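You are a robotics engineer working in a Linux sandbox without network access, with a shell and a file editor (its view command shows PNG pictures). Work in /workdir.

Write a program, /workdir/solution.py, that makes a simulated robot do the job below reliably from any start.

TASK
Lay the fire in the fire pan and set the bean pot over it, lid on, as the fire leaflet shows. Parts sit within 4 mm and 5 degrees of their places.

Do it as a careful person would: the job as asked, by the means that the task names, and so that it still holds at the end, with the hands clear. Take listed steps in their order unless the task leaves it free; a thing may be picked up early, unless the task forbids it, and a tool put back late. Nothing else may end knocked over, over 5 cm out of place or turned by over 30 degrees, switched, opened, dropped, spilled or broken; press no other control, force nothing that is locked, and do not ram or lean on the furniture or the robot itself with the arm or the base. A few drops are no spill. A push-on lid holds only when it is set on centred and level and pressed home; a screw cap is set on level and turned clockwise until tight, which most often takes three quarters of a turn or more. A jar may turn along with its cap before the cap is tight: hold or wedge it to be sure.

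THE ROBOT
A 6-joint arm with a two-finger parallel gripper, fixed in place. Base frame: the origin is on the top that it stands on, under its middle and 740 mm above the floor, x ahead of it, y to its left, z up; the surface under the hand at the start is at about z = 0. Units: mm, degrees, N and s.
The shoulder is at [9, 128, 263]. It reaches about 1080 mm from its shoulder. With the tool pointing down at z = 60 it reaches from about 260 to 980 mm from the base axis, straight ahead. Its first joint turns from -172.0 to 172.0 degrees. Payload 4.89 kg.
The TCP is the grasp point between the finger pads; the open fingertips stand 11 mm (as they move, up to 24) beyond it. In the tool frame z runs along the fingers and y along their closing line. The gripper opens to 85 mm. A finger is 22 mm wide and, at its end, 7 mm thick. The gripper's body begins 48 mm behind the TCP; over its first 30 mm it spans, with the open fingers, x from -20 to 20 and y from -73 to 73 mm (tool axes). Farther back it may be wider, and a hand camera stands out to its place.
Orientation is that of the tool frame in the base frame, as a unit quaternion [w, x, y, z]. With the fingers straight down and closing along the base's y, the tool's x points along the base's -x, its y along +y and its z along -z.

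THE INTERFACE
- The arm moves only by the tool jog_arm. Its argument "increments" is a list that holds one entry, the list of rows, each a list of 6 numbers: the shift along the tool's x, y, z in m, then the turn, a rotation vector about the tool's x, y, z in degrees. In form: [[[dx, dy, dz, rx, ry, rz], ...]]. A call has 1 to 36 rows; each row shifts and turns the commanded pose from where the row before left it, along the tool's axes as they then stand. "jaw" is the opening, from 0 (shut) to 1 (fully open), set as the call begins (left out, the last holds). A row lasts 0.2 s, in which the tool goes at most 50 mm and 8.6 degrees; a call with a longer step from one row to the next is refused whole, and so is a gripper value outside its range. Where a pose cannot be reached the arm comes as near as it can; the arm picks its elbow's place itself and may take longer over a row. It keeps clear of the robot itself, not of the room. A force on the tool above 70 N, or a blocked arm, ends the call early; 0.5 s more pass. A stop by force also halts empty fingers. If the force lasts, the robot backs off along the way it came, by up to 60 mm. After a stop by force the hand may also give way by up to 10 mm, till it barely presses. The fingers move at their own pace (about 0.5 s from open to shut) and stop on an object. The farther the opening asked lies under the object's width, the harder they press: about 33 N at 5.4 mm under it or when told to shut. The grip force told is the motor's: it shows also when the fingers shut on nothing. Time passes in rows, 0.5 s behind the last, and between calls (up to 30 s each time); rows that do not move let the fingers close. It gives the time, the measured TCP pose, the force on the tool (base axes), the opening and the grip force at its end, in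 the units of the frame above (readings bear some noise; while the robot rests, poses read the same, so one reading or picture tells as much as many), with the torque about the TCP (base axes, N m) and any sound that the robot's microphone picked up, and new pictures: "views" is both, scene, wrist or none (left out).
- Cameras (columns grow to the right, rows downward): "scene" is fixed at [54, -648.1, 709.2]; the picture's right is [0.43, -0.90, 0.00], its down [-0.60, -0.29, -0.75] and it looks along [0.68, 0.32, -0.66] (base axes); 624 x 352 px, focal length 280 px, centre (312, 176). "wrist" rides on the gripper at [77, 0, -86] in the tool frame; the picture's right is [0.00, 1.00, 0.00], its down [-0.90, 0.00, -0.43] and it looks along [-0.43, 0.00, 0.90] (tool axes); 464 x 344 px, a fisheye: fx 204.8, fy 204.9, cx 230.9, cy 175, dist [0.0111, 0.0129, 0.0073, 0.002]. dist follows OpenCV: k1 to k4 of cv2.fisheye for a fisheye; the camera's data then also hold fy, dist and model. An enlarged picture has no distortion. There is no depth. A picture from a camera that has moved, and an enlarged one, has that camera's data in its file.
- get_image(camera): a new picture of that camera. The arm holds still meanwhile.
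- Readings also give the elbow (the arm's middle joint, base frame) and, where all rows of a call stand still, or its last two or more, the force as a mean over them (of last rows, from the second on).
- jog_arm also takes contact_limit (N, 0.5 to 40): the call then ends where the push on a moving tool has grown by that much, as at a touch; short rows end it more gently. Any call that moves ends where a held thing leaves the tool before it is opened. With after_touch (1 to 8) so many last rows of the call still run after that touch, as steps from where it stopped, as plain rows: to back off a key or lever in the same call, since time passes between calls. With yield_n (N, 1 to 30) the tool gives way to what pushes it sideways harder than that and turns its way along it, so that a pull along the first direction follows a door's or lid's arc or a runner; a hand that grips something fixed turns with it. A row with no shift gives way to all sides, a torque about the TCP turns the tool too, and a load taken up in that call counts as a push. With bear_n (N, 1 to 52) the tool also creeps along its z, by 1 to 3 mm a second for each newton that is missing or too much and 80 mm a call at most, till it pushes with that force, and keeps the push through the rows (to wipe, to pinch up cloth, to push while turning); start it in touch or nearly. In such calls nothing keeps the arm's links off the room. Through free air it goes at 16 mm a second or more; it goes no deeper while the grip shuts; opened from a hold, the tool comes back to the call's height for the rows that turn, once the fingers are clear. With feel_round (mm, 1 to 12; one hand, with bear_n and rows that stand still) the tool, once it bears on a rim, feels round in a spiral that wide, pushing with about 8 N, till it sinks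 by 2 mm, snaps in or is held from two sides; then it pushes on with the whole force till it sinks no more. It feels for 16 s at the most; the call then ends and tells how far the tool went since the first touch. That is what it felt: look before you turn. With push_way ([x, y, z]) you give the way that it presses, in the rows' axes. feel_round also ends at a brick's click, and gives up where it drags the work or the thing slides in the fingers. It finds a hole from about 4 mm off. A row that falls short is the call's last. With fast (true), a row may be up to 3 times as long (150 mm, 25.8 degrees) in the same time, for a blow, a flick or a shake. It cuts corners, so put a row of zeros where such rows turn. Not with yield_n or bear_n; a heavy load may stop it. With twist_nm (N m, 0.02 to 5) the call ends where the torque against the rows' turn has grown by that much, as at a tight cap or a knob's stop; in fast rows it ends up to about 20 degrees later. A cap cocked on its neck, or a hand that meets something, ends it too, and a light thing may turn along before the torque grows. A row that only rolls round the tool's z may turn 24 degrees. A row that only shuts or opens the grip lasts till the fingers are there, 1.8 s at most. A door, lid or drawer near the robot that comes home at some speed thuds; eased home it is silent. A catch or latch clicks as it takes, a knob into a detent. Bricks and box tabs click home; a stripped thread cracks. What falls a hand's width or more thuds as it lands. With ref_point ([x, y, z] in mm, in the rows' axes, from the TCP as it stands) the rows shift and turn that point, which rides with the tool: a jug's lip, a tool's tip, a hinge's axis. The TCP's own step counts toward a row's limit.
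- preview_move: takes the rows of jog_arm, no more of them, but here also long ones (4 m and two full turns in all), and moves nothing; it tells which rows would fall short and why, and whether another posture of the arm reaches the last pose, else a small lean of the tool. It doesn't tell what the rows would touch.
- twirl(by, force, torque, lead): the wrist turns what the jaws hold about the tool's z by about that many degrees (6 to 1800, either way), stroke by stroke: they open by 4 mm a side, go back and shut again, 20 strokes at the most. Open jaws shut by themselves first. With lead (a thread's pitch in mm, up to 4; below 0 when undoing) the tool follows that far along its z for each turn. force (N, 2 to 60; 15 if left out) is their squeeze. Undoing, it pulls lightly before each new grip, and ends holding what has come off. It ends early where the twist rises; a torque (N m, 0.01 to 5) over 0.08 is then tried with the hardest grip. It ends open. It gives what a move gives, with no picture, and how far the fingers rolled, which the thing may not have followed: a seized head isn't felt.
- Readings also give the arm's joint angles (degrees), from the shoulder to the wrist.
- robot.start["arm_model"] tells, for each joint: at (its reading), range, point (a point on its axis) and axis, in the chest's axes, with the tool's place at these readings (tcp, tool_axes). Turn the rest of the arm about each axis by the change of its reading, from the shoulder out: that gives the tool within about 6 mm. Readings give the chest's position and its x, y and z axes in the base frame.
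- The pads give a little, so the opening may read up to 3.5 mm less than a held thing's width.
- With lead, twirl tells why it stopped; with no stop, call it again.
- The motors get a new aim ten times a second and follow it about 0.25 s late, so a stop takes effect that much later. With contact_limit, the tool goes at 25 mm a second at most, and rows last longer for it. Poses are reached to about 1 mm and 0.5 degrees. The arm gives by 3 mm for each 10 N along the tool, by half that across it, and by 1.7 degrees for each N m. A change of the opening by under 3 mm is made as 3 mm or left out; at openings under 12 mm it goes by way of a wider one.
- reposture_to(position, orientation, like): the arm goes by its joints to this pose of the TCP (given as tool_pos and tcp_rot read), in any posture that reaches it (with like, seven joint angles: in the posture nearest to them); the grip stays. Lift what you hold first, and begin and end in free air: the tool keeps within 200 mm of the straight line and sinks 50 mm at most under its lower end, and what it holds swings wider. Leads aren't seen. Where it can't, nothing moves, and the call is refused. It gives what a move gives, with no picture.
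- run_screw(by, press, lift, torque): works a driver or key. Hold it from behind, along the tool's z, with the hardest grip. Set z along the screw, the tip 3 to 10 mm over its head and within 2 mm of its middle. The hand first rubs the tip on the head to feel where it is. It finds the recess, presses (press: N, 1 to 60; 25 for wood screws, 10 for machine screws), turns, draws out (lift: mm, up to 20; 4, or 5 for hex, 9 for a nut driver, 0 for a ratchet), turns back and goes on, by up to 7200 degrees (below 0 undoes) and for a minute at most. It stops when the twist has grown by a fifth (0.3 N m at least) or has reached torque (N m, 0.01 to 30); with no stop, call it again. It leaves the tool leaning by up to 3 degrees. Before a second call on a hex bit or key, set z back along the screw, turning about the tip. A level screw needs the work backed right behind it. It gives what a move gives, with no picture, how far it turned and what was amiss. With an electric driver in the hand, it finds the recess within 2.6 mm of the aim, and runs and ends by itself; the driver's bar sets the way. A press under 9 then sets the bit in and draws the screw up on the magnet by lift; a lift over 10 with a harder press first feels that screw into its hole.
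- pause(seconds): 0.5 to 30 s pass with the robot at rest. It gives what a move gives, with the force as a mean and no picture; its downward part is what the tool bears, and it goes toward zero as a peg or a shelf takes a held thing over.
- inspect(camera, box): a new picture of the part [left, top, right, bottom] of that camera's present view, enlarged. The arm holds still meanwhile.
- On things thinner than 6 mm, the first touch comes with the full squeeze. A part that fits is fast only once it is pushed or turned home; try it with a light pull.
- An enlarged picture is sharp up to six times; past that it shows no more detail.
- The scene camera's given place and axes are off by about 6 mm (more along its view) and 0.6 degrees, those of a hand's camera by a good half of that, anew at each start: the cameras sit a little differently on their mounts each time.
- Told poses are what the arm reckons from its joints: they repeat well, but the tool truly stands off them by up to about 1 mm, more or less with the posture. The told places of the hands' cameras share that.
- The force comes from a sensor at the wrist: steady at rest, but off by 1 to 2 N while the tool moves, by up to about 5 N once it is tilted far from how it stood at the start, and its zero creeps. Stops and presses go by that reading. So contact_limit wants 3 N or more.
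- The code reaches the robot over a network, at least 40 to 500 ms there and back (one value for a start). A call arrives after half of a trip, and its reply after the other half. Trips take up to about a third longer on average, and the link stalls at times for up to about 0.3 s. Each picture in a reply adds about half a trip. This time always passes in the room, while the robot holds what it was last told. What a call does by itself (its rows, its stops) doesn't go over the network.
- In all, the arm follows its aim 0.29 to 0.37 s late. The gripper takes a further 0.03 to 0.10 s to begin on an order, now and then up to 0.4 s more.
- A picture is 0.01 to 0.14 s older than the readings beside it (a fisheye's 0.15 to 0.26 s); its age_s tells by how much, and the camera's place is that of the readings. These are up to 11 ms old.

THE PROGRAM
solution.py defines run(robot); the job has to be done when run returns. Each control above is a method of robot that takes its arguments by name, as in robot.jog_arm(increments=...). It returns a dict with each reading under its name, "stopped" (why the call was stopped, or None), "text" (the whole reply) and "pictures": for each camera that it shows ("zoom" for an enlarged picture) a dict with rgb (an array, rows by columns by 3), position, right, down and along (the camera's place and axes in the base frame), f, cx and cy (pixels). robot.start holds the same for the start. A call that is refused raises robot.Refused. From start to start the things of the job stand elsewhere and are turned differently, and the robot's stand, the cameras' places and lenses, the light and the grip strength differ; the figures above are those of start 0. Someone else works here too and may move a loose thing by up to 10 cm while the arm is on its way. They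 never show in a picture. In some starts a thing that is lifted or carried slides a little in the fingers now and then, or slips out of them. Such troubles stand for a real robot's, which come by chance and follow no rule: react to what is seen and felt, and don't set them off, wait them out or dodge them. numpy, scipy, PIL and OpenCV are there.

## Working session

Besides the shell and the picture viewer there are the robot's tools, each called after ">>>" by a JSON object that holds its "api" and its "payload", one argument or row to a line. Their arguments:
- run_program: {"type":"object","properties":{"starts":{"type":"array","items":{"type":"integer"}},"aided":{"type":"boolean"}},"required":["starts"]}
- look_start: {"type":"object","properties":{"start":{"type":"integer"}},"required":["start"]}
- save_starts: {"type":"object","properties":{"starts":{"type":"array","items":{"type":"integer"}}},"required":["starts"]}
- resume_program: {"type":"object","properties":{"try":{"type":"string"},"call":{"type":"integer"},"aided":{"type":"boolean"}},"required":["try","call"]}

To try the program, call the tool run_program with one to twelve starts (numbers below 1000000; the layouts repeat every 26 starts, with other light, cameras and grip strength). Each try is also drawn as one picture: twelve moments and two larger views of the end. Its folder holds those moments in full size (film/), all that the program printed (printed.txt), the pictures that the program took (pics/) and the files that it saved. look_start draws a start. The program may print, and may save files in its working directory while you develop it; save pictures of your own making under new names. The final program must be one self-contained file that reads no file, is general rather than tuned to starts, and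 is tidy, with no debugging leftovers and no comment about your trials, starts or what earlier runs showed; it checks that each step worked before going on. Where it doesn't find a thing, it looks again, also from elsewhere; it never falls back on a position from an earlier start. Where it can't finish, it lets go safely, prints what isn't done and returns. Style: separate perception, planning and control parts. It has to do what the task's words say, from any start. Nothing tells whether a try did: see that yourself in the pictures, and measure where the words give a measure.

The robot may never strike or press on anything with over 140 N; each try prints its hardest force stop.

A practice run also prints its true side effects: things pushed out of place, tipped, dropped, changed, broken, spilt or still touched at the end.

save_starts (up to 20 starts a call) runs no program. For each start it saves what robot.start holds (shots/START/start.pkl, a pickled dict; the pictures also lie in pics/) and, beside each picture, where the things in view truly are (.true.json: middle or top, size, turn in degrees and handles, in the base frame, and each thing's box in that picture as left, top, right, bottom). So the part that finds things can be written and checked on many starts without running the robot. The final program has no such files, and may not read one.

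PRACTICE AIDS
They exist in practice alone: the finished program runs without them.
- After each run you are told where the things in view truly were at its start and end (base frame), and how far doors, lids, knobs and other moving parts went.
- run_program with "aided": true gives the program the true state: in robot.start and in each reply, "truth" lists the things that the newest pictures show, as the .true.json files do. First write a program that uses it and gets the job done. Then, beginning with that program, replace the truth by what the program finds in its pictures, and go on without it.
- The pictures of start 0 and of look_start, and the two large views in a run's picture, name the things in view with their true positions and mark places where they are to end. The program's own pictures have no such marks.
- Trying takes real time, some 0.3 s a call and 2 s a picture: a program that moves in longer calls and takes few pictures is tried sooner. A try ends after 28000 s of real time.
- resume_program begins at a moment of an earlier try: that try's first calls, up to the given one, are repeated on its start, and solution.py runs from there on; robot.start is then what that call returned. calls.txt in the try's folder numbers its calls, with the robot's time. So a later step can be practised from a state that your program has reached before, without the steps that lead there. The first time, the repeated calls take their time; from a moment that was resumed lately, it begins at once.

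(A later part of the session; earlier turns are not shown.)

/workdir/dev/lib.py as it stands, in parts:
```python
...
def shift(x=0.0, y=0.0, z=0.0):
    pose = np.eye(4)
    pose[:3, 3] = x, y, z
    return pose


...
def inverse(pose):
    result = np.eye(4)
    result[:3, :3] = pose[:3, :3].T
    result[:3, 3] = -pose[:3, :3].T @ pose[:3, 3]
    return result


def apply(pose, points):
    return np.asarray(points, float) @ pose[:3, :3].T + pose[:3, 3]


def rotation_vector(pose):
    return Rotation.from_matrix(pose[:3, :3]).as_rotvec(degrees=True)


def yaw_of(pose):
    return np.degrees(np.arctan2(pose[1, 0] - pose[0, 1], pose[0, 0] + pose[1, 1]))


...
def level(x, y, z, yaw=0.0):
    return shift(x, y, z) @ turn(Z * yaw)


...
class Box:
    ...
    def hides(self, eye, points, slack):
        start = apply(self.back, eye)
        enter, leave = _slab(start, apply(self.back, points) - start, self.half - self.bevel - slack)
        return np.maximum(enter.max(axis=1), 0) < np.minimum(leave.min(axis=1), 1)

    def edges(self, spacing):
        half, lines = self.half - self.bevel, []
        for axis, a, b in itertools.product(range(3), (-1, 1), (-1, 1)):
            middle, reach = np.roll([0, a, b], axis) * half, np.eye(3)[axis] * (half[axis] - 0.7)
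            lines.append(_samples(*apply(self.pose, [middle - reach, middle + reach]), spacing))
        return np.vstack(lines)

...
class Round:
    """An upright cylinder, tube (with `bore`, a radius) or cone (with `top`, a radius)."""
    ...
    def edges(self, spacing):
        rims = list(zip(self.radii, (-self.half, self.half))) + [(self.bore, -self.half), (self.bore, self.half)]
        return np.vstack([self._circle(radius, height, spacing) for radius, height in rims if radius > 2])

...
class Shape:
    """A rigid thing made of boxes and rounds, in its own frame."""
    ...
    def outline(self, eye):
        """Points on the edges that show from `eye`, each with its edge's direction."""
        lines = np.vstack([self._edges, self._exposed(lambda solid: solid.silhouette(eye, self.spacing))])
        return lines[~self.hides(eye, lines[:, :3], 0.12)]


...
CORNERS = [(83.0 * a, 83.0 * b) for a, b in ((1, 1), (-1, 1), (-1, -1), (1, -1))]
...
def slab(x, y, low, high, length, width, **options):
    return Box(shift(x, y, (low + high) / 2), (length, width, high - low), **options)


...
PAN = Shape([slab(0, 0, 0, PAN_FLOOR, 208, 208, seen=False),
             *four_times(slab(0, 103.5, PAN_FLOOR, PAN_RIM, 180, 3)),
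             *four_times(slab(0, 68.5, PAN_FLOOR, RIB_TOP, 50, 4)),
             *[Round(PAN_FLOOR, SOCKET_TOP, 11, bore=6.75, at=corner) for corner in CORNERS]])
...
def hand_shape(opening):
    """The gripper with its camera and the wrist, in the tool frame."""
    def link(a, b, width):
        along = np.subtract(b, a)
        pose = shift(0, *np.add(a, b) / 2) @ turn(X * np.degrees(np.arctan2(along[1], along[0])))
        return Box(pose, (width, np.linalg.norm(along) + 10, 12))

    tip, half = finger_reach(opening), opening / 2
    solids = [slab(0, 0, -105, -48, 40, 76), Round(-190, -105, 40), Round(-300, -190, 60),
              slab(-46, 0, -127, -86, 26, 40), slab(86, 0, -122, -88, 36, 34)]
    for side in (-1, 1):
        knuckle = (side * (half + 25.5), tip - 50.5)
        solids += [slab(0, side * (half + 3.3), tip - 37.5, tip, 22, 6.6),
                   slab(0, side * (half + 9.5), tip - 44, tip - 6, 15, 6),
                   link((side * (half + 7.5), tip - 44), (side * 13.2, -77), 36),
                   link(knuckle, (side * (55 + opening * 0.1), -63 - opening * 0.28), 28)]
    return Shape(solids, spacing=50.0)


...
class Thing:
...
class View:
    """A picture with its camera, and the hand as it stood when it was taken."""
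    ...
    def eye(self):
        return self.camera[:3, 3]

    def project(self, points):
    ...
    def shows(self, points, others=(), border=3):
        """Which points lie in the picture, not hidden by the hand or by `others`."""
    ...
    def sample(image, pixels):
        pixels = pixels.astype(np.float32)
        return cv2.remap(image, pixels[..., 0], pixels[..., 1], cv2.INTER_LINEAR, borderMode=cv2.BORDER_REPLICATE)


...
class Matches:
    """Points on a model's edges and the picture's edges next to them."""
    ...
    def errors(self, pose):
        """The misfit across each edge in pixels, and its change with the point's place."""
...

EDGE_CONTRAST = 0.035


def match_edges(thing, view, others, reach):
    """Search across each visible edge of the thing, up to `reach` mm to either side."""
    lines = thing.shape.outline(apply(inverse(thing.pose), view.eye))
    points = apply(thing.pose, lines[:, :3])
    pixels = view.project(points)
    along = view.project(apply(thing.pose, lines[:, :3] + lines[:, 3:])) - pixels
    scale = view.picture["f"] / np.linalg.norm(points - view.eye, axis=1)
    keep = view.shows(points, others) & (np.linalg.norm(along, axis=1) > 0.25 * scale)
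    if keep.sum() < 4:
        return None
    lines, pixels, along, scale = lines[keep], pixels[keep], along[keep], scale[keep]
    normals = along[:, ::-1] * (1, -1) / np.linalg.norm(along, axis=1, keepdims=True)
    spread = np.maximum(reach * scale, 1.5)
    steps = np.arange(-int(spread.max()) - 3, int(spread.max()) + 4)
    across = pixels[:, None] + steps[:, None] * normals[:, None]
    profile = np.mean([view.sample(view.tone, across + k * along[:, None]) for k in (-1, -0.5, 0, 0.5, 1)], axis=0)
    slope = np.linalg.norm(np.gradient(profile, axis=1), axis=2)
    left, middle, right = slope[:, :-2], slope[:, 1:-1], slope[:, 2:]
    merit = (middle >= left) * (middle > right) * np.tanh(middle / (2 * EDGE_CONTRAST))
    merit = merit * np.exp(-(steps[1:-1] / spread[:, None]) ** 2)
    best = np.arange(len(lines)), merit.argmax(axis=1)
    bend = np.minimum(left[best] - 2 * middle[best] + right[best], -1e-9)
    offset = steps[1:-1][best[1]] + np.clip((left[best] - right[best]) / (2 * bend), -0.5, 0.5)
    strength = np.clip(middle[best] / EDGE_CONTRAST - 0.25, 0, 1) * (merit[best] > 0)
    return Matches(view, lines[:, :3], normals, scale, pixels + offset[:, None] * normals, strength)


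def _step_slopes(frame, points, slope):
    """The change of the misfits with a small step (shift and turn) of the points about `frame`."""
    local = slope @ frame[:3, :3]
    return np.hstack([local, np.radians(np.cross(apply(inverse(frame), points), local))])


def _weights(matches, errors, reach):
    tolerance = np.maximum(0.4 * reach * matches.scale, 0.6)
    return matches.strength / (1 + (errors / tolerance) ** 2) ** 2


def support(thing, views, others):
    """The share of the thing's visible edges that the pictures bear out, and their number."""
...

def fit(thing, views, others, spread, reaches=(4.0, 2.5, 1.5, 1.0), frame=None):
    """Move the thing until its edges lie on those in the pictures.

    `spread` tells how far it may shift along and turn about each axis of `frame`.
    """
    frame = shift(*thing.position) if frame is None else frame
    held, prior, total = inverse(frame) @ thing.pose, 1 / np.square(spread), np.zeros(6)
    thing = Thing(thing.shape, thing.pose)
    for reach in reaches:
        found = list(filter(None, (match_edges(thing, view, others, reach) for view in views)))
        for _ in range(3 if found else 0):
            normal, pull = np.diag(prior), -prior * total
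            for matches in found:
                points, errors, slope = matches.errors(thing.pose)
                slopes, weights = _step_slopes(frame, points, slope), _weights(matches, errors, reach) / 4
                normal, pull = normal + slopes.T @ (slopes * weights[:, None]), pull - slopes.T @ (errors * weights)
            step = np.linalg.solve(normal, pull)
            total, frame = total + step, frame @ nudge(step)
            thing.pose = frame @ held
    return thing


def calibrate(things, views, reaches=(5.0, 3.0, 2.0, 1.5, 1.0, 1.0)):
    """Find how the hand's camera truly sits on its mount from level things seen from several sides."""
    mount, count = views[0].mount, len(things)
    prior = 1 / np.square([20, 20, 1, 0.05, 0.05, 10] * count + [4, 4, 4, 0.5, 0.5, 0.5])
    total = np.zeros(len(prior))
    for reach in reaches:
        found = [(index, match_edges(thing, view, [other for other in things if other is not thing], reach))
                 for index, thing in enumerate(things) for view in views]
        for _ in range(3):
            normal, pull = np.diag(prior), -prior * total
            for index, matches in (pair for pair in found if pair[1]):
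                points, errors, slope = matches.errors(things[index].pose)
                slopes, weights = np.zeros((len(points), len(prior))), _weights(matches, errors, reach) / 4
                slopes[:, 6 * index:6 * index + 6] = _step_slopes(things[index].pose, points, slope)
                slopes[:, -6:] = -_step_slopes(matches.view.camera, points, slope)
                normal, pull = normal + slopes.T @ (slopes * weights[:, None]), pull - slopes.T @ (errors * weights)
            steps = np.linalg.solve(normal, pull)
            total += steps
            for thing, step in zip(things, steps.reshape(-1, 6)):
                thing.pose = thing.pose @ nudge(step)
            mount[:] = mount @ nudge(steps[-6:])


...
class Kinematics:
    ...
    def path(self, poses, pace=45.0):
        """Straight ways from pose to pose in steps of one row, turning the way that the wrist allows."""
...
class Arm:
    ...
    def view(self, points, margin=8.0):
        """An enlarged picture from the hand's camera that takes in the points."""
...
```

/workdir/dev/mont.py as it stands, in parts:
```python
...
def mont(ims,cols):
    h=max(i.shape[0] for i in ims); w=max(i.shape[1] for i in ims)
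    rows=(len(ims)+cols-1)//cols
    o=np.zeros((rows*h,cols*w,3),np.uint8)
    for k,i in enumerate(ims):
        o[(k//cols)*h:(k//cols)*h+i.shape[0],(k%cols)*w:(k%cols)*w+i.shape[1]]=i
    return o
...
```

>>> {"api": "run_program", "payload": {
  "starts": [0,2,5,8,10,17,21,23],
  "aided": true
}}

```text
start 0: the program ran to its end; ended at 17 s after 14 calls; force stops 0; side effects: none; picture: runs/012_start0/film.png
truly, at the start (base frame, mm): fire grate middle [800.0, 143.0, 18.0], turned 0.0 degrees; fire starter middle [364.0, -65.0, 27.0], turned 86.0 degrees; kindling stick middle [594.0, -77.0, 21.0], turned -48.0 degrees; kindling stick middle [483.0, -71.0, 21.0], turned 88.0 degrees; kindling stick middle [790.0, 10.0, 21.0], turned 0.0 degrees; kindling stick middle [733.0, -39.0, 21.0], turned 170.0 degrees; kindling stick middle [790.0, -88.0, 21.0], turned 0.0 degrees; kindling stick middle [1018.0, 49.0, 21.0], turned 12.0 degrees; kindling stick middle [947.0, -39.0, 21.0], turned 0.0 degrees; kindling stick middle [947.0, -88.0, 21.0], turned 0.0 degrees; steel leg middle [430.0, 33.0, 76.0], turned 0.0 degrees; steel leg middle [430.0, 88.0, 76.0], turned 0.0 degrees; steel leg middle [430.0, 143.0, 76.0], turned 0.0 degrees; steel leg middle [430.0, 198.0, 76.0], turned 0.0 degrees; pot ring middle [280.0, 123.0, 25.0], turned 0.0 degrees; blue bean pot middle [976.0, 202.0, 40.0], turned 120.0 degrees
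truly, at the end (base frame, mm): fire grate middle [800.0, 143.0, 18.0], turned 0.0 degrees; fire starter middle [364.0, -65.0, 27.0], turned 86.0 degrees; kindling stick middle [594.0, -77.0, 21.0], turned -48.0 degrees; kindling stick middle [483.0, -71.0, 21.0], turned 88.0 degrees; kindling stick middle [790.0, 10.0, 21.0], turned 0.0 degrees; kindling stick middle [733.0, -39.0, 21.0], turned 170.0 degrees; kindling stick middle [790.0, -88.0, 21.0], turned 0.0 degrees; kindling stick middle [1018.0, 49.0, 21.0], turned 12.0 degrees; kindling stick middle [947.0, -39.0, 21.0], turned 0.0 degrees; kindling stick middle [947.0, -88.0, 21.0], turned 0.0 degrees; steel leg middle [430.0, 33.0, 76.0], turned 0.0 degrees; steel leg middle [430.0, 88.0, 76.0], turned 0.0 degrees; steel leg middle [430.0, 143.0, 76.0], turned 0.0 degrees; steel leg middle [430.0, 198.0, 76.0], turned 0.0 degrees; pot ring middle [280.0, 123.0, 25.0], turned 0.0 degrees; blue bean pot middle [976.0, 202.0, 40.0], turned 120.0 degrees
mat [588.  52.   0.] 0.0
-280 True
-90 True
100 True
280 True
-80 True
0 True
80 True

start 2: the program ran to its end; ended at 24 s after 14 calls; force stops 0; side effects: none; picture: runs/012_start2/film.png
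truly, at the start (base frame, mm): fire grate middle [800.0, -157.0, 18.0], turned 0.0 degrees; fire starter middle [450.0, -321.0, 27.0], turned -108.0 degrees; kindling stick middle [595.0, -339.0, 21.0], turned 0.0 degrees; kindling stick middle [595.0, -388.0, 21.0], turned 0.0 degrees; kindling stick middle [701.0, -369.0, 21.0], turned 95.0 degrees; kindling stick middle [790.0, -339.0, 21.0], turned 0.0 degrees; kindling stick middle [790.0, -388.0, 21.0], turned 0.0 degrees; kindling stick middle [947.0, -290.0, 21.0], turned 0.0 degrees; kindling stick middle [947.0, -339.0, 21.0], turned 0.0 degrees; kindling stick middle [928.0, -250.0, 21.0], turned 5.0 degrees; steel leg middle [430.0, -267.0, 76.0], turned 0.0 degrees; steel leg middle [430.0, -212.0, 76.0], turned 0.0 degrees; steel leg middle [430.0, -157.0, 76.0], turned 0.0 degrees; steel leg middle [430.0, -102.0, 76.0], turned 0.0 degrees; pot ring middle [280.0, -177.0, 25.0], turned 0.0 degrees; blue bean pot middle [955.0, -98.0, 40.0], turned -73.0 degrees
truly, at the end (base frame, mm): fire grate middle [800.0, -157.0, 18.0], turned 0.0 degrees; fire starter middle [450.0, -321.0, 27.0], turned -108.0 degrees; kindling stick middle [595.0, -339.0, 21.0], turned 0.0 degrees; kindling stick middle [595.0, -388.0, 21.0], turned 0.0 degrees; kindling stick middle [701.0, -369.0, 21.0], turned 95.0 degrees; kindling stick middle [790.0, -339.0, 21.0], turned 0.0 degrees; kindling stick middle [790.0, -388.0, 21.0], turned 0.0 degrees; kindling stick middle [947.0, -290.0, 21.0], turned 0.0 degrees; kindling stick middle [947.0, -339.0, 21.0], turned 0.0 degrees; kindling stick middle [928.0, -250.0, 21.0], turned 5.0 degrees; steel leg middle [430.0, -267.0, 76.0], turned 0.0 degrees; steel leg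 middle [430.0, -212.0, 76.0], turned 0.0 degrees; steel leg middle [430.0, -157.0, 76.0], turned 0.0 degrees; steel leg middle [430.0, -102.0, 76.0], turned 0.0 degrees; pot ring middle [280.0, -177.0, 25.0], turned 0.0 degrees; blue bean pot middle [955.0, -98.0, 40.0], turned -73.0 degrees
mat [ 588. -236.    0.] 0.0
-280 True
-90 True
100 True
unreachable 280 (np.float64(887.845771456778), np.float64(0.0), np.float64(-25.43979246096216))
280 False
-80 True
0 True
80 True

start 5: the program ran to its end; ended at 18 s after 14 calls; force stops 0; side effects: none; picture: runs/012_start5/film.png
truly, at the start (base frame, mm): fire grate middle [667.0, -465.0, 18.0], turned -45.0 degrees; fire starter middle [318.0, -498.0, 22.0], turned -74.0 degrees; kindling stick middle [197.0, -382.0, 9.0], turned 135.0 degrees; kindling stick middle [383.0, -455.0, 21.0], turned 118.0 degrees; kindling stick middle [566.0, -552.0, 21.0], turned -45.0 degrees; kindling stick middle [531.0, -586.0, 21.0], turned -45.0 degrees; kindling stick middle [474.0, -661.0, 9.0], turned 137.0 degrees; kindling stick middle [677.0, -663.0, 21.0], turned -45.0 degrees; kindling stick middle [642.0, -697.0, 21.0], turned -45.0 degrees; kindling stick middle [607.0, -732.0, 21.0], turned -45.0 degrees; steel leg middle [327.0, -281.0, 76.0], turned -45.0 degrees; steel leg middle [366.0, -242.0, 76.0], turned -45.0 degrees; steel leg middle [405.0, -203.0, 76.0], turned -45.0 degrees; steel leg middle [444.0, -164.0, 76.0], turned -45.0 degrees; pot ring middle [285.0, -111.0, 25.0], turned -45.0 degrees; blue bean pot middle [812.0, -561.0, 40.0], turned -171.0 degrees
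truly, at the end (base frame, mm): fire grate middle [667.0, -465.0, 18.0], turned -45.0 degrees; fire starter middle [318.0, -498.0, 22.0], turned -74.0 degrees; kindling stick middle [197.0, -382.0, 9.0], turned 135.0 degrees; kindling stick middle [383.0, -455.0, 21.0], turned 118.0 degrees; kindling stick middle [566.0, -552.0, 21.0], turned -45.0 degrees; kindling stick middle [531.0, -586.0, 21.0], turned -45.0 degrees; kindling stick middle [474.0, -661.0, 9.0], turned 137.0 degrees; kindling stick middle [677.0, -663.0, 21.0], turned -45.0 degrees; kindling stick middle [642.0, -697.0, 21.0], turned -45.0 degrees; kindling stick middle [607.0, -732.0, 21.0], turned -45.0 degrees; steel leg middle [327.0, -281.0, 76.0], turned -45.0 degrees; steel leg middle [366.0, -242.0, 76.0], turned -45.0 degrees; steel leg middle [405.0, -203.0, 76.0], turned -45.0 degrees; steel leg middle [444.0, -164.0, 76.0], turned -45.0 degrees; pot ring middle [285.0, -111.0, 25.0], turned -45.0 degrees; blue bean pot middle [812.0, -561.0, 40.0], turned -171.0 degrees
mat [ 452. -372.    0.] -44.0
-280 True
-90 True
100 True
unreachable 280 (np.float64(862.4551900732707), np.float64(13.994216547148541), np.float64(-9.959871915418246))
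280 True
-80 True
0 True
80 True

start 8: the program ran to its end; ended at 19 s after 14 calls; force stops 0; side effects: none; picture: runs/012_start8/film.png
truly, at the start (base frame, mm): fire grate middle [667.0, -465.0, 18.0], turned -45.0 degrees; fire starter middle [173.0, -327.0, 27.0], turned -178.0 degrees; kindling stick middle [356.0, -414.0, 21.0], turned 136.0 degrees; kindling stick middle [267.0, -372.0, 21.0], turned -132.0 degrees; kindling stick middle [566.0, -552.0, 21.0], turned -45.0 degrees; kindling stick middle [389.0, -513.0, 21.0], turned -50.0 degrees; kindling stick middle [501.0, -606.0, 21.0], turned -77.0 degrees; kindling stick middle [677.0, -663.0, 21.0], turned -45.0 degrees; kindling stick middle [642.0, -697.0, 21.0], turned -45.0 degrees; kindling stick middle [599.0, -779.0, 9.0], turned 140.0 degrees; steel leg middle [327.0, -281.0, 76.0], turned -45.0 degrees; steel leg middle [366.0, -242.0, 76.0], turned -45.0 degrees; steel leg middle [405.0, -203.0, 76.0], turned -45.0 degrees; steel leg middle [444.0, -164.0, 76.0], turned -45.0 degrees; pot ring middle [285.0, -111.0, 25.0], turned -45.0 degrees; blue bean pot middle [817.0, -547.0, 40.0], turned 162.0 degrees
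truly, at the end (base frame, mm): fire grate middle [667.0, -465.0, 18.0], turned -45.0 degrees; fire starter middle [173.0, -327.0, 27.0], turned -178.0 degrees; kindling stick middle [356.0, -414.0, 21.0], turned 136.0 degrees; kindling stick middle [267.0, -372.0, 21.0], turned -132.0 degrees; kindling stick middle [566.0, -552.0, 21.0], turned -45.0 degrees; kindling stick middle [389.0, -513.0, 21.0], turned -50.0 degrees; kindling stick middle [501.0, -606.0, 21.0], turned -77.0 degrees; kindling stick middle [677.0, -663.0, 21.0], turned -45.0 degrees; kindling stick middle [642.0, -697.0, 21.0], turned -45.0 degrees; kindling stick middle [599.0, -779.0, 9.0], turned 140.0 degrees; steel leg middle [327.0, -281.0, 76.0], turned -45.0 degrees; steel leg middle [366.0, -242.0, 76.0], turned -45.0 degrees; steel leg middle [405.0, -203.0, 76.0], turned -45.0 degrees; steel leg middle [444.0, -164.0, 76.0], turned -45.0 degrees; pot ring middle [285.0, -111.0, 25.0], turned -45.0 degrees; blue bean pot middle [817.0, -547.0, 40.0], turned 162.0 degrees
mat [ 452. -380.    0.] -44.0
-280 True
-90 True
100 True
unreachable 280 (np.float64(868.1314924708935), np.float64(5.237189279930455), np.float64(-10.267034289468455))
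280 True
-80 True
0 True
80 True

start 10: the program ran to its end; ended at 17 s after 14 calls; force stops 0; side effects: none; picture: runs/012_start10/film.png
truly, at the start (base frame, mm): fire grate middle [800.0, 193.0, 18.0], turned 0.0 degrees; fire starter middle [420.0, 21.0, 27.0], turned -131.0 degrees; kindling stick middle [595.0, 11.0, 21.0], turned 0.0 degrees; kindling stick middle [487.0, -58.0, 21.0], turned 10.0 degrees; kindling stick middle [790.0, 60.0, 21.0], turned 0.0 degrees; kindling stick middle [797.0, -11.0, 21.0], turned -177.0 degrees; kindling stick middle [787.0, -74.0, 17.0], turned 167.0 degrees; kindling stick middle [947.0, 60.0, 21.0], turned 0.0 degrees; kindling stick middle [947.0, 11.0, 21.0], turned 0.0 degrees; kindling stick middle [947.0, -38.0, 21.0], turned 0.0 degrees; steel leg middle [430.0, 83.0, 76.0], turned 0.0 degrees; steel leg middle [430.0, 138.0, 76.0], turned 0.0 degrees; steel leg middle [430.0, 193.0, 76.0], turned 0.0 degrees; steel leg middle [430.0, 248.0, 76.0], turned 0.0 degrees; pot ring middle [280.0, 173.0, 25.0], turned 0.0 degrees; blue bean pot middle [970.0, 189.0, 40.0], turned -37.0 degrees
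truly, at the end (base frame, mm): fire grate middle [800.0, 193.0, 18.0], turned 0.0 degrees; fire starter middle [420.0, 21.0, 27.0], turned -131.0 degrees; kindling stick middle [595.0, 11.0, 21.0], turned 0.0 degrees; kindling stick middle [487.0, -58.0, 21.0], turned 10.0 degrees; kindling stick middle [790.0, 60.0, 21.0], turned 0.0 degrees; kindling stick middle [797.0, -11.0, 21.0], turned -177.0 degrees; kindling stick middle [787.0, -74.0, 17.0], turned 167.0 degrees; kindling stick middle [947.0, 60.0, 21.0], turned 0.0 degrees; kindling stick middle [947.0, 11.0, 21.0], turned 0.0 degrees; kindling stick middle [947.0, -38.0, 21.0], turned 0.0 degrees; steel leg middle [430.0, 83.0, 76.0], turned 0.0 degrees; steel leg middle [430.0, 138.0, 76.0], turned 0.0 degrees; steel leg middle [430.0, 193.0, 76.0], turned 0.0 degrees; steel leg middle [430.0, 248.0, 76.0], turned 0.0 degrees; pot ring middle [280.0, 173.0, 25.0], turned 0.0 degrees; blue bean pot middle [970.0, 189.0, 40.0], turned -37.0 degrees
mat [588. 108.   0.] 0.0
-280 True
-90 True
100 True
280 True
-80 True
0 True
80 True

start 17: the program ran to its end; ended at 18 s after 14 calls; force stops 0; side effects: none; picture: runs/012_start17/film.png
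truly, at the start (base frame, mm): fire grate middle [800.0, 143.0, 18.0], turned 0.0 degrees; fire starter middle [433.0, -17.0, 27.0], turned 28.0 degrees; kindling stick middle [595.0, -39.0, 21.0], turned 0.0 degrees; kindling stick middle [595.0, -88.0, 21.0], turned 0.0 degrees; kindling stick middle [804.0, 25.0, 21.0], turned -148.0 degrees; kindling stick middle [745.0, -56.0, 21.0], turned 6.0 degrees; kindling stick middle [775.0, -107.0, 21.0], turned 7.0 degrees; kindling stick middle [1027.0, 59.0, 9.0], turned 90.0 degrees; kindling stick middle [947.0, -39.0, 21.0], turned 0.0 degrees; kindling stick middle [1006.0, -103.0, 21.0], turned -12.0 degrees; steel leg middle [430.0, 33.0, 76.0], turned 0.0 degrees; steel leg middle [430.0, 88.0, 76.0], turned 0.0 degrees; steel leg middle [430.0, 143.0, 76.0], turned 0.0 degrees; steel leg middle [430.0, 198.0, 76.0], turned 0.0 degrees; pot ring middle [280.0, 123.0, 25.0], turned 0.0 degrees; blue bean pot middle [950.0, 133.0, 40.0], turned 0.0 degrees
truly, at the end (base frame, mm): fire grate middle [800.0, 143.0, 18.0], turned 0.0 degrees; fire starter middle [433.0, -17.0, 27.0], turned 28.0 degrees; kindling stick middle [595.0, -39.0, 21.0], turned 0.0 degrees; kindling stick middle [595.0, -88.0, 21.0], turned 0.0 degrees; kindling stick middle [804.0, 25.0, 21.0], turned -148.0 degrees; kindling stick middle [745.0, -56.0, 21.0], turned 6.0 degrees; kindling stick middle [775.0, -107.0, 21.0], turned 7.0 degrees; kindling stick middle [1027.0, 59.0, 9.0], turned 90.0 degrees; kindling stick middle [947.0, -39.0, 21.0], turned 0.0 degrees; kindling stick middle [1006.0, -103.0, 21.0], turned -12.0 degrees; steel leg middle [430.0, 33.0, 76.0], turned 0.0 degrees; steel leg middle [430.0, 88.0,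 76.0], turned 0.0 degrees; steel leg middle [430.0, 143.0, 76.0], turned 0.0 degrees; steel leg middle [430.0, 198.0, 76.0], turned 0.0 degrees; pot ring middle [280.0, 123.0, 25.0], turned 0.0 degrees; blue bean pot middle [950.0, 133.0, 40.0], turned 0.0 degrees
mat [572.  52.   0.] 0.0
-280 True
-90 True
100 True
280 True
-80 True
0 True
80 True

start 21: the program ran to its end; ended at 17 s after 14 calls; force stops 0; side effects: none; picture: runs/012_start21/film.png
truly, at the start (base frame, mm): fire grate middle [750.0, 93.0, 18.0], turned 0.0 degrees; fire starter middle [446.0, -156.0, 27.0], turned -177.0 degrees; kindling stick middle [545.0, -89.0, 21.0], turned 0.0 degrees; kindling stick middle [537.0, -167.0, 19.0], turned -14.0 degrees; kindling stick middle [747.0, -6.0, 21.0], turned -6.0 degrees; kindling stick middle [731.0, -82.0, 21.0], turned -15.0 degrees; kindling stick middle [705.0, -168.0, 20.0], turned 22.0 degrees; kindling stick middle [907.0, 54.0, 21.0], turned 157.0 degrees; kindling stick middle [910.0, -67.0, 21.0], turned 160.0 degrees; kindling stick middle [960.0, -157.0, 21.0], turned -3.0 degrees; steel leg middle [380.0, -17.0, 76.0], turned 0.0 degrees; steel leg middle [380.0, 38.0, 76.0], turned 0.0 degrees; steel leg middle [380.0, 93.0, 76.0], turned 0.0 degrees; steel leg middle [380.0, 148.0, 76.0], turned 0.0 degrees; pot ring middle [230.0, 73.0, 25.0], turned 0.0 degrees; blue bean pot middle [915.0, 163.0, 40.0], turned 79.0 degrees
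truly, at the end (base frame, mm): fire grate middle [750.0, 93.0, 18.0], turned 0.0 degrees; fire starter middle [446.0, -156.0, 27.0], turned -177.0 degrees; kindling stick middle [545.0, -89.0, 21.0], turned 0.0 degrees; kindling stick middle [537.0, -167.0, 19.0], turned -14.0 degrees; kindling stick middle [747.0, -6.0, 21.0], turned -6.0 degrees; kindling stick middle [731.0, -82.0, 21.0], turned -15.0 degrees; kindling stick middle [705.0, -168.0, 20.0], turned 22.0 degrees; kindling stick middle [907.0, 54.0, 21.0], turned 157.0 degrees; kindling stick middle [910.0, -67.0, 21.0], turned 160.0 degrees; kindling stick middle [960.0, -157.0, 21.0], turned -3.0 degrees; steel leg middle [380.0, -17.0, 76.0], turned 0.0 degrees; steel leg middle [380.0, 38.0, 76.0], turned 0.0 degrees; steel leg middle [380.0, 93.0, 76.0], turned 0.0 degrees; steel leg middle [380.0, 148.0, 76.0], turned 0.0 degrees; pot ring middle [230.0, 73.0, 25.0], turned 0.0 degrees; blue bean pot middle [915.0, 163.0, 40.0], turned 79.0 degrees
mat [596.  12.   0.] -2.0
-280 True
-90 True
100 True
280 True
-80 True
0 True
80 True

start 23: the program ran to its end; ended at 21 s after 14 calls; force stops 0; side effects: none; picture: runs/012_start23/film.png
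truly, at the start (base frame, mm): fire grate middle [800.0, 143.0, 18.0], turned 0.0 degrees; fire starter middle [367.0, -28.0, 27.0], turned -116.0 degrees; kindling stick middle [613.0, -84.0, 21.0], turned 179.0 degrees; kindling stick middle [466.0, -70.0, 21.0], turned -105.0 degrees; kindling stick middle [790.0, 10.0, 21.0], turned 0.0 degrees; kindling stick middle [790.0, -39.0, 21.0], turned 0.0 degrees; kindling stick middle [793.0, -106.0, 21.0], turned -151.0 degrees; kindling stick middle [1019.0, 25.0, 20.0], turned -6.0 degrees; kindling stick middle [947.0, -39.0, 21.0], turned 0.0 degrees; kindling stick middle [947.0, -88.0, 21.0], turned 0.0 degrees; steel leg middle [430.0, 33.0, 76.0], turned 0.0 degrees; steel leg middle [430.0, 88.0, 76.0], turned 0.0 degrees; steel leg middle [430.0, 143.0, 76.0], turned 0.0 degrees; steel leg middle [430.0, 198.0, 76.0], turned 0.0 degrees; pot ring middle [280.0, 123.0, 25.0], turned 0.0 degrees; blue bean pot middle [958.0, 181.0, 40.0], turned -23.0 degrees
truly, at the end (base frame, mm): fire grate middle [800.0, 143.0, 18.0], turned 0.0 degrees; fire starter middle [367.0, -28.0, 27.0], turned -116.0 degrees; kindling stick middle [613.0, -84.0, 21.0], turned 179.0 degrees; kindling stick middle [466.0, -70.0, 21.0], turned -105.0 degrees; kindling stick middle [790.0, 10.0, 21.0], turned 0.0 degrees; kindling stick middle [790.0, -39.0, 21.0], turned 0.0 degrees; kindling stick middle [793.0, -106.0, 21.0], turned -151.0 degrees; kindling stick middle [1019.0, 25.0, 20.0], turned -6.0 degrees; kindling stick middle [947.0, -39.0, 21.0], turned 0.0 degrees; kindling stick middle [947.0, -88.0, 21.0], turned 0.0 degrees; steel leg middle [430.0, 33.0, 76.0], turned 0.0 degrees; steel leg middle [430.0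, 88.0, 76.0], turned 0.0 degrees; steel leg middle [430.0, 143.0, 76.0], turned 0.0 degrees; steel leg middle [430.0, 198.0, 76.0], turned 0.0 degrees; pot ring middle [280.0, 123.0, 25.0], turned 0.0 degrees; blue bean pot middle [958.0, 181.0, 40.0], turned -23.0 degrees
mat [596.  52.   0.] 0.0
-280 True
-90 True
100 True
280 True
-80 True
0 True
80 True
```

```bash
cd /workdir; cat > dev/util.py <<'EOF'
import pickle, sys, glob, json, time
sys.path.insert(0,'/workdir/dev')
from lib import *
import lib
np.set_printoptions(precision=2, suppress=True, linewidth=160)
def load(folder):
    out, truth, mat, model = pickle.load(open(folder+'/views.pkl','rb'))
    mount = np.eye(4)
    views = {}
    for tag, pic, pose, opening in out:
        views.setdefault(tag, []).append(View(pic, Thing(hand_shape(round(opening)), pose), mount))
    return views, truth, mat, mount
def draw(view, things, scale=2, others=None, gamma=0.7):
    im = (255*(view.picture['rgb'][..., ::-1]/255.)**gamma).astype(np.uint8)
    im = cv2.resize(im, None, fx=scale, fy=scale, interpolation=cv2.INTER_CUBIC)
    for t in things:
        lines = t.shape.outline(apply(inverse(t.pose), view.eye))
        p = apply(t.pose, lines[:, :3])
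        p = p[view.shows(p, [o for o in (others if others is not None else things) if o is not t])]
        for u, v in (view.project(p) + 0.5) * scale - 0.5 if len(p) else []:
            cv2.circle(im, (int(u*16), int(v*16)), 12, (0, 0, 255), -1, cv2.LINE_AA, 4)
    return im
def sheet(ims, cols, path):
    from mont import mont
    cv2.imwrite(path, mont(ims, cols))
def tpose(t):
    return level(*t['centre'], t['yaw'])
EOF
cat > dev/t1.py <<'EOF'
from util import *
for s in (0,2,5,10,17):
    views, truth, mat, mount = load(f'runs/012_start{s}')
    g=[t for t in truth if t['name']=='fire grate'][0]
    G=level(*g['centre'][:2],12,g['yaw'])
    pan=Thing(PAN,G@shift(-205,-30,0))
    t0=time.time()
    calibrate([pan],views['pan'])
    print(s,(inverse(G)@pan.pose)[:3,3],yaw_of(inverse(G)@pan.pose),mount[:3,3],rotation_vector(mount),support(pan,views['pan'],[]),time.time()-t0)
    if s==0: sheet([draw(v,[pan]) for v in views['pan'][:2]],2,'dev/a.png')
EOF
python dev/t1.py
```

```text
0 [-205.95  -29.66    0.  ] 0.1274902302977339 [-0.15 -0.56 -0.39] [-0.04 -0.05 -0.01] (np.float64(0.36542667042169397), 2006) 0.13745546340942383
2 [-205.08  -29.8    -0.04] -0.09164415726100325 [ 0.07 -0.23 -0.84] [-0.09 -0.02 -0.01] (np.float64(0.3734124107379979), 669) 0.1131899356842041
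5 [-206.46  -29.06   -0.  ] 0.14882641114318898 [-0.07  0.02 -0.1 ] [0.06 0.08 0.04] (np.float64(0.41638584100407866), 2006) 0.11869120597839355
10 [-205.55  -29.27    0.1 ] -0.15419236560037905 [ 1.1  -0.86  1.21] [-0.14 -0.17 -0.07] (np.float64(0.6880608249192667), 2003) 0.12673163414001465
17 [-205.  -30.    0.] -1.2798589088149143e-07 [ 0.01  0.   -0.02] [ 0. -0. -0.] (np.float64(0.42122920930234703), 2004) 0.11116743087768555
```

View /workdir/dev/a.png

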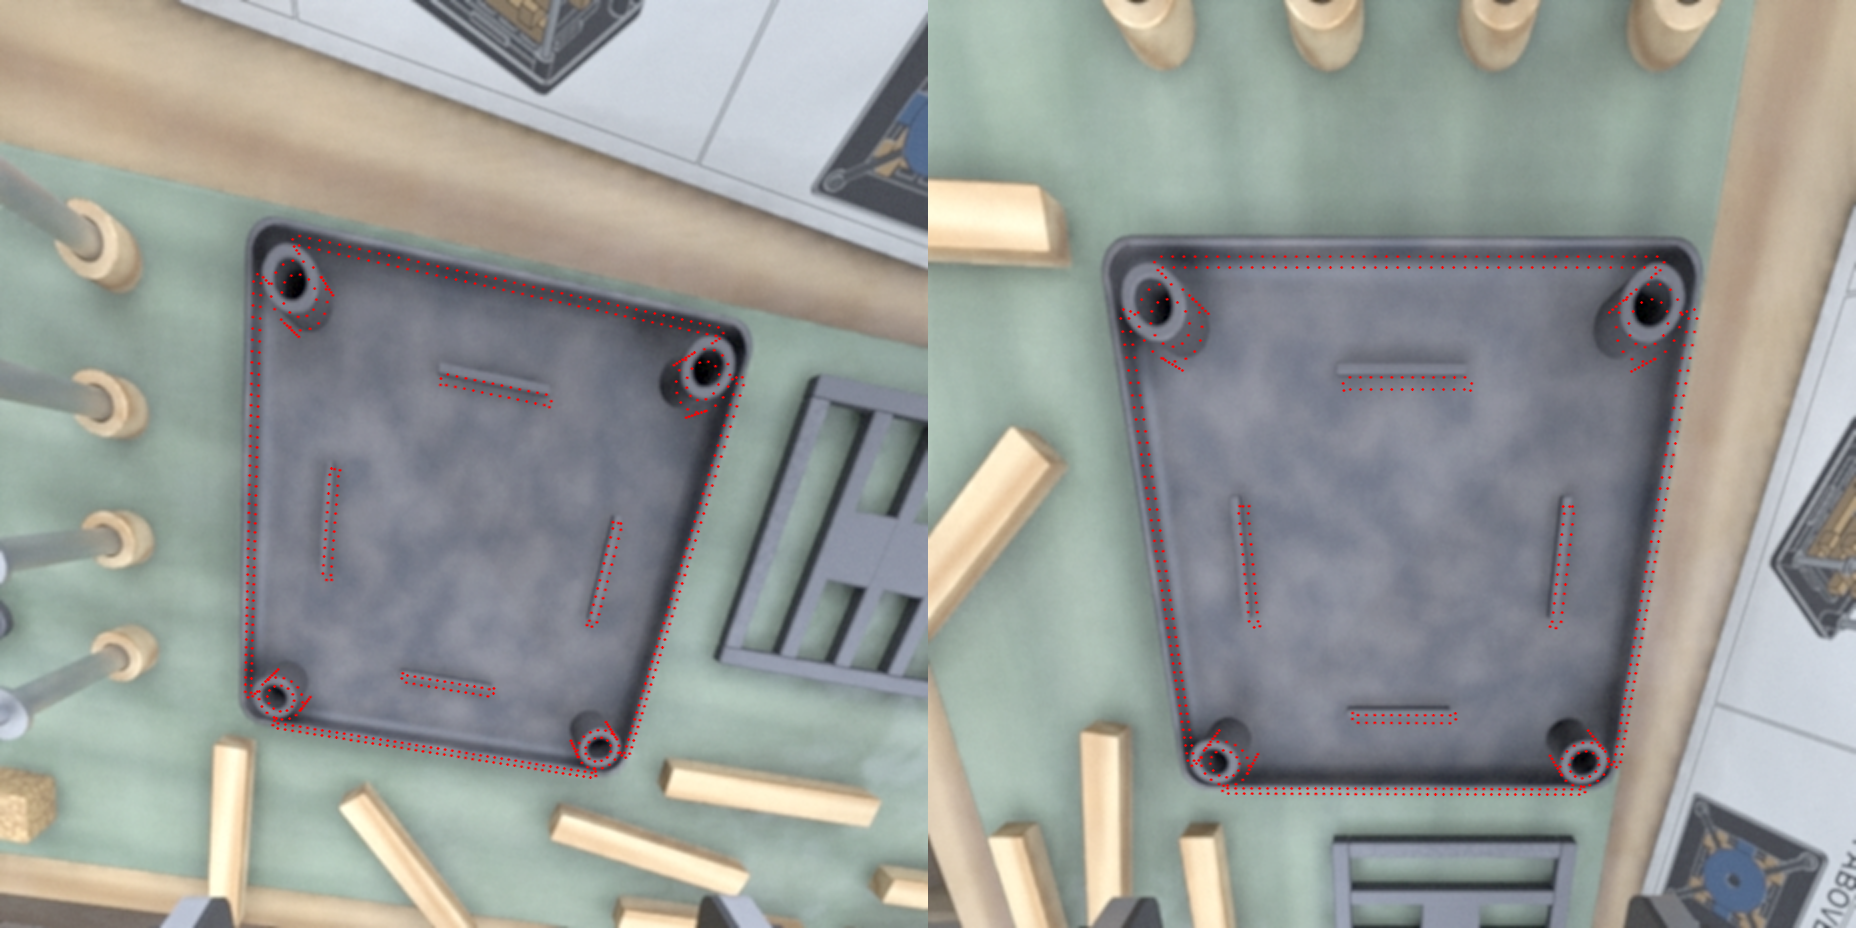

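```bash
cd /workdir; cat > dev/t2.py <<'EOF'
from util import *
views, truth, mat, mount = load(f'runs/012_start17')
g=[t for t in truth if t['name']=='fire grate'][0]
G=level(*g['centre'][:2],12,g['yaw'])
pan=Thing(PAN,G@shift(-205,-30,0))
v=views['pan'][1]
print({k:x for k,x in v.picture.items() if k!='rgb'})
m=match_edges(pan,v,[],5.0)
p,e,s=m.errors(pan.pose)
print(len(e),np.percentile(e,[5,25,50,75,95]),np.percentile(abs(s),[50,100]),m.strength.mean(),m.scale.mean())
print(v.told, np.linalg.det(v.told[:3,:3]))
EOF
python dev/t2.py
```

```text
{'position': array([549.9, 108. , 307.1]), 'right': array([-0.,  1.,  0.]), 'down': array([ 0.9 , -0.  ,  0.43]), 'along': array([ 0.43,  0.  , -0.9 ]), 'f': 310.5, 'cx': 231.6, 'cy': 395.8, 'age_s': 0.191}
667 [-3.   -0.28  0.5   1.75  4.02] [0.44 1.76] 0.9702348 1.0347049411576683
[[ -0.     0.9    0.43 549.9 ]
 [  1.    -0.     0.   108.  ]
 [  0.     0.43  -0.9  307.1 ]
 [  0.     0.     0.     1.  ]] 1.000103382881
```

```bash
cd /workdir; cat >> dev/t2.py <<'EOF'
for v in views['pan']:
    m=match_edges(pan,v,[],5.0)
    p,e,s=m.errors(pan.pose)
    w=lib._weights(m,e,5.0)
    S=lib._step_slopes(pan.pose,p,s)
    print(len(e),abs(s).max(),abs(e).max(),w.sum(),np.linalg.solve(S.T@(S*w[:,None])+np.diag([.01,.01,1,400,400,.01]),-S.T@(e*w)))
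for i in range(3):
    calibrate([pan],views['pan'],reaches=(5.0,)); print((inverse(G)@pan.pose)[:3,3],mount[:3,3],rotation_vector(mount))
EOF
python dev/t2.py | tail -6
```

```text
670 1.597966148046819 6.447836905717834 296.96776730246677 [-0.02 -0.26 -1.46 -0.02 -0.    0.04]
667 1.7600444965351616 5.074867576360711 345.1724366587375 [-0.18 -0.02 -0.77  0.02  0.    0.02]
667 1.5387678837490681 5.963027603924293 318.52954031885434 [ 0.06 -0.44 -0.62 -0.03  0.01 -0.05]
[-204.99  -30.52   -0.07] [-1.91  1.88 -0.94] [0.18 0.31 0.05]
[-204.99  -30.52   -0.07] [-1.91  1.88 -0.94] [0.18 0.31 0.05]
[-204.99  -30.52   -0.07] [-1.91  1.88 -0.94] [0.18 0.31 0.05]
```

```bash
cd /workdir; python - <<'EOF'
import re
p='src/10_geometry.py'; s=open(p).read()
s=s.replace("""        return np.maximum(enter.max(axis=1), 0) < np.minimum(leave.min(axis=1), 1)
""","""        return (0 < enter.max(axis=1)) & (enter.max(axis=1) < np.minimum(leave.min(axis=1), 1))
""")
open(p,'w').write(s)
p='src/20_models.py'; s=open(p).read()
s=s.replace("slab(86, 0, -122, -88, 36, 34)","slab(86, 0, -122, -76, 36, 34)")
open(p,'w').write(s)
EOF
cat src/[1-5]*.py > dev/lib.py; python dev/t1.py
```

```text
0 [-205.42  -30.29    0.01] 0.18318195182653385 [-1.53 -1.55 -0.36] [-0.58  0.15  0.07] (np.float64(0.4891208785053028), 2005) 0.14931297302246094
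2 [-206.54  -29.7    -0.07] -0.19260393169365214 [ 0.18  0.26 -1.07] [-0.03 -0.02 -0.02] (np.float64(0.4742381298696944), 2006) 0.1404402256011963
5 [-205.17  -29.48   -0.11] 0.09259944427116601 [ 1.22  0.18 -1.62] [-0.03 -0.4  -0.16] (np.float64(0.45729100700288877), 2005) 0.13945746421813965
10 [-205.55  -29.27    0.1 ] -0.15419236560037905 [ 1.1  -0.86  1.21] [-0.14 -0.17 -0.07] (np.float64(0.6880608249192667), 2003) 0.13950300216674805
17 [-204.86  -30.77   -0.07] 0.10997020601837279 [-2.61  1.27 -0.9 ] [0.06 0.32 0.13] (np.float64(0.49879961680712986), 2004) 0.13984990119934082
```

View /workdir/dev/a.png

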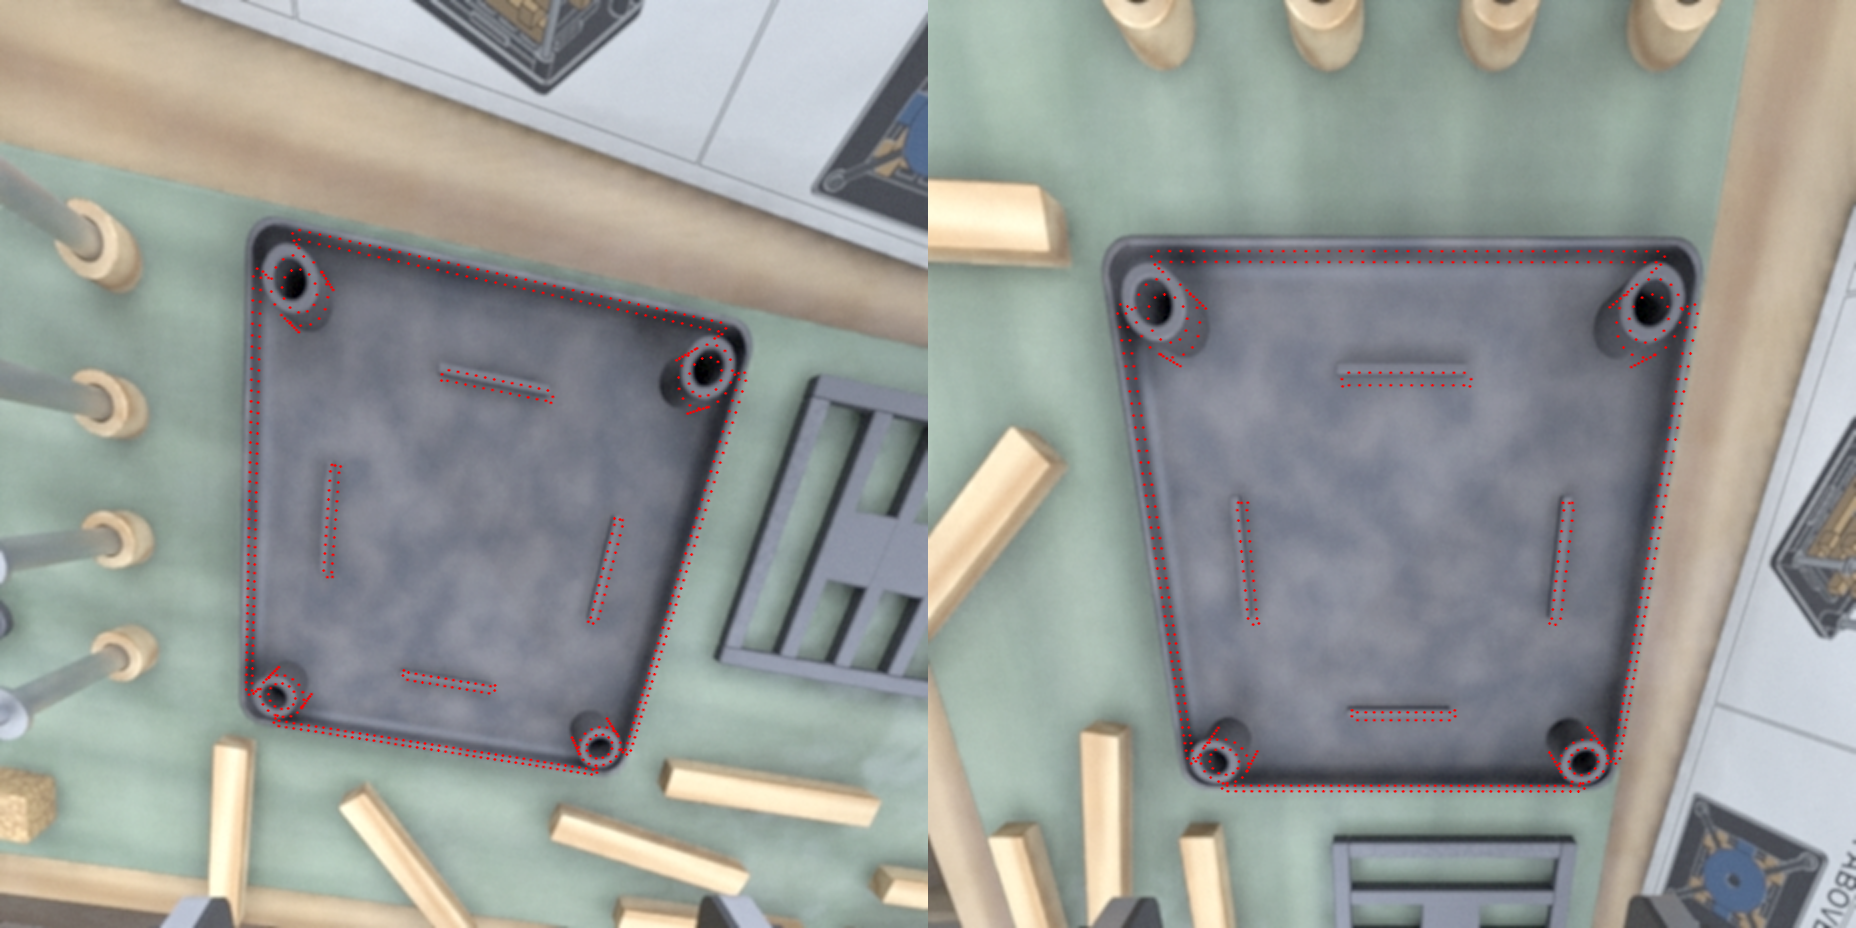

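```bash
cd /workdir; python - <<'EOF'
p='src/30_view.py'; s=open(p).read()
a=s.index('EDGE_CONTRAST = 0.035'); b=s.index('def _step_slopes')
s=s[:a]+'''EDGE_CONTRAST = 0.035


def _common_shift(view, pixels, normals, reach):
    """The shift in the picture, up to `reach` pixels, that lays most of an outline on edges."""
    steps = np.linspace(-reach, reach, 2 * min(int(reach), 12) + 1)
    shifts = np.stack(np.meshgrid(steps, steps), axis=-1).reshape(-1, 2)
    some = slice(None, None, 1 + len(pixels) // 300)
    places, across = pixels[some] + shifts[:, None], normals[some] * max(1.0, reach / 12)
    step = np.linalg.norm(view.sample(view.tone, places + across) - view.sample(view.tone, places - across), axis=2)
    merit = np.tanh(step / (5 * EDGE_CONTRAST)).mean(axis=1) * (1 - 0.1 * (shifts ** 2).sum(axis=1) / reach ** 2)
    return shifts[merit.argmax()]


def match_edges(thing, view, others, reach):
    """Search across each visible edge of the thing; over a long `reach` (mm), first with all edges at once."""
    lines = thing.shape.outline(apply(inverse(thing.pose), view.eye))
    points = apply(thing.pose, lines[:, :3])
    pixels = view.project(points)
    along = view.project(apply(thing.pose, lines[:, :3] + lines[:, 3:])) - pixels
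    scale = view.picture["f"] / np.linalg.norm(points - view.eye, axis=1)
    keep = view.shows(points, others) & (np.linalg.norm(along, axis=1) > 0.25 * scale)
    if keep.sum() < 4:
        return None
    lines, pixels, along, scale = lines[keep], pixels[keep], along[keep], scale[keep]
    normals = along[:, ::-1] * (1, -1) / np.linalg.norm(along, axis=1, keepdims=True)
    if reach > 2.5:
        pixels, reach = pixels + _common_shift(view, pixels, normals, reach * scale.mean()), 2.0
    spread = np.maximum(reach * scale, 1.5)
    steps = np.arange(-int(spread.max()) - 3, int(spread.max()) + 4)
    across = pixels[:, None] + steps[:, None] * normals[:, None]
    profile = np.mean([view.sample(view.tone, across + k * along[:, None]) for k in (-1, -0.5, 0, 0.5, 1)], axis=0)
    slope = np.linalg.norm(np.gradient(profile, axis=1), axis=2)
    left, middle, right = slope[:, :-2], slope[:, 1:-1], slope[:, 2:]
    merit = (middle >= left) * (middle > right) * np.tanh(middle / (3 * EDGE_CONTRAST))
    merit = merit * np.exp(-(steps[1:-1] / spread[:, None]) ** 2)
    best = np.arange(len(lines)), merit.argmax(axis=1)
    bend = np.minimum(left[best] - 2 * middle[best] + right[best], -1e-9)
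    offset = steps[1:-1][best[1]] + np.clip((left[best] - right[best]) / (2 * bend), -0.5, 0.5)
    strength = np.clip(middle[best] / EDGE_CONTRAST - 0.25, 0, 1) * (merit[best] > 0)
    return Matches(view, lines[:, :3], normals, scale, pixels + offset[:, None] * normals, strength)


'''+s[b:]
s=s.replace("reaches=(5.0, 3.0, 2.0, 1.5, 1.0, 1.0)","reaches=(9.0, 5.0, 3.0, 2.0, 1.5, 1.0, 1.0)")
s=s.replace("reaches=(4.0, 2.5, 1.5, 1.0)","reaches=(5.0, 3.0, 2.0, 1.0)")
open(p,'w').write(s)
EOF
cat src/[1-5]*.py > dev/lib.py
cat > dev/t1.py <<'EOF'
from util import *
SOCK=Shape([Round(28,32,11,bore=6.75,at=c) for c in CORNERS]+[Round(4,28,11,at=c,seen=False) for c in CORNERS],spacing=2)
for s in (0,2,5,8,10,17,21,23):
    views, truth, mat, mount = load(f'runs/012_start{s}')
    g=[t for t in truth if t['name']=='fire grate'][0]
    G=level(*g['centre'][:2],12,g['yaw'])
    pan=Thing(SOCK,G@shift(-205,-30,0))
    t0=time.time()
    calibrate([pan],views['pan'])
    print(s,(inverse(G)@pan.pose)[:3,3],yaw_of(inverse(G)@pan.pose).round(2),mount[:3,3],rotation_vector(mount),support(pan,views['pan'],[]),time.time()-t0)
    pan.shape=PAN
    if s==0: sheet([draw(v,[pan]) for v in views['pan'][:2]],2,'dev/a.png')
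EOF
python dev/t1.py
```

```text
0 [-205.55  -30.69   -0.06] 0.13 [-0.88  0.71 -0.72] [-0.17 -0.06 -0.02] (np.float64(0.426883888092361), 720) 0.0875697135925293
2 [-204.98  -29.51   -0.03] 0.02 [ 1.18  0.33 -0.35] [0.03 0.11 0.04] (np.float64(0.40429833494862194), 720) 0.08605241775512695
5 [-205.05  -28.68   -0.07] 0.61 [-1.28  0.26 -1.1 ] [ 0.06 -0.08 -0.02] (np.float64(0.7030214807256872), 720) 0.08401727676391602
8 [-204.84  -30.79    0.07] 0.01 [-0.33  2.91  2.51] [-0.21  0.15  0.05] (np.float64(0.6504497120574996), 720) 0.08674907684326172
10 [-205.64  -29.31    0.13] -0.15 [ 0.4  -1.23  1.65] [-0.1  -0.05 -0.02] (np.float64(0.7152824694459458), 720) 0.08626508712768555
17 [-205.21  -30.3    -0.06] -0.05 [ 2.03  0.68 -0.66] [0.02 0.17 0.06] (np.float64(0.7364222181357992), 720) 0.0856783390045166
21 [-202.99  -28.73    0.02] 0.23 [-1.02 -0.58  0.03] [-0.09 -0.06 -0.03] (np.float64(0.42828585813999936), 720) 0.08516860008239746
23 [-203.06  -29.33    0.12] -0.06 [ 3.18 -1.03  1.59] [0.14 0.21 0.08] (np.float64(0.41856066553554533), 720) 0.08500385284423828
```

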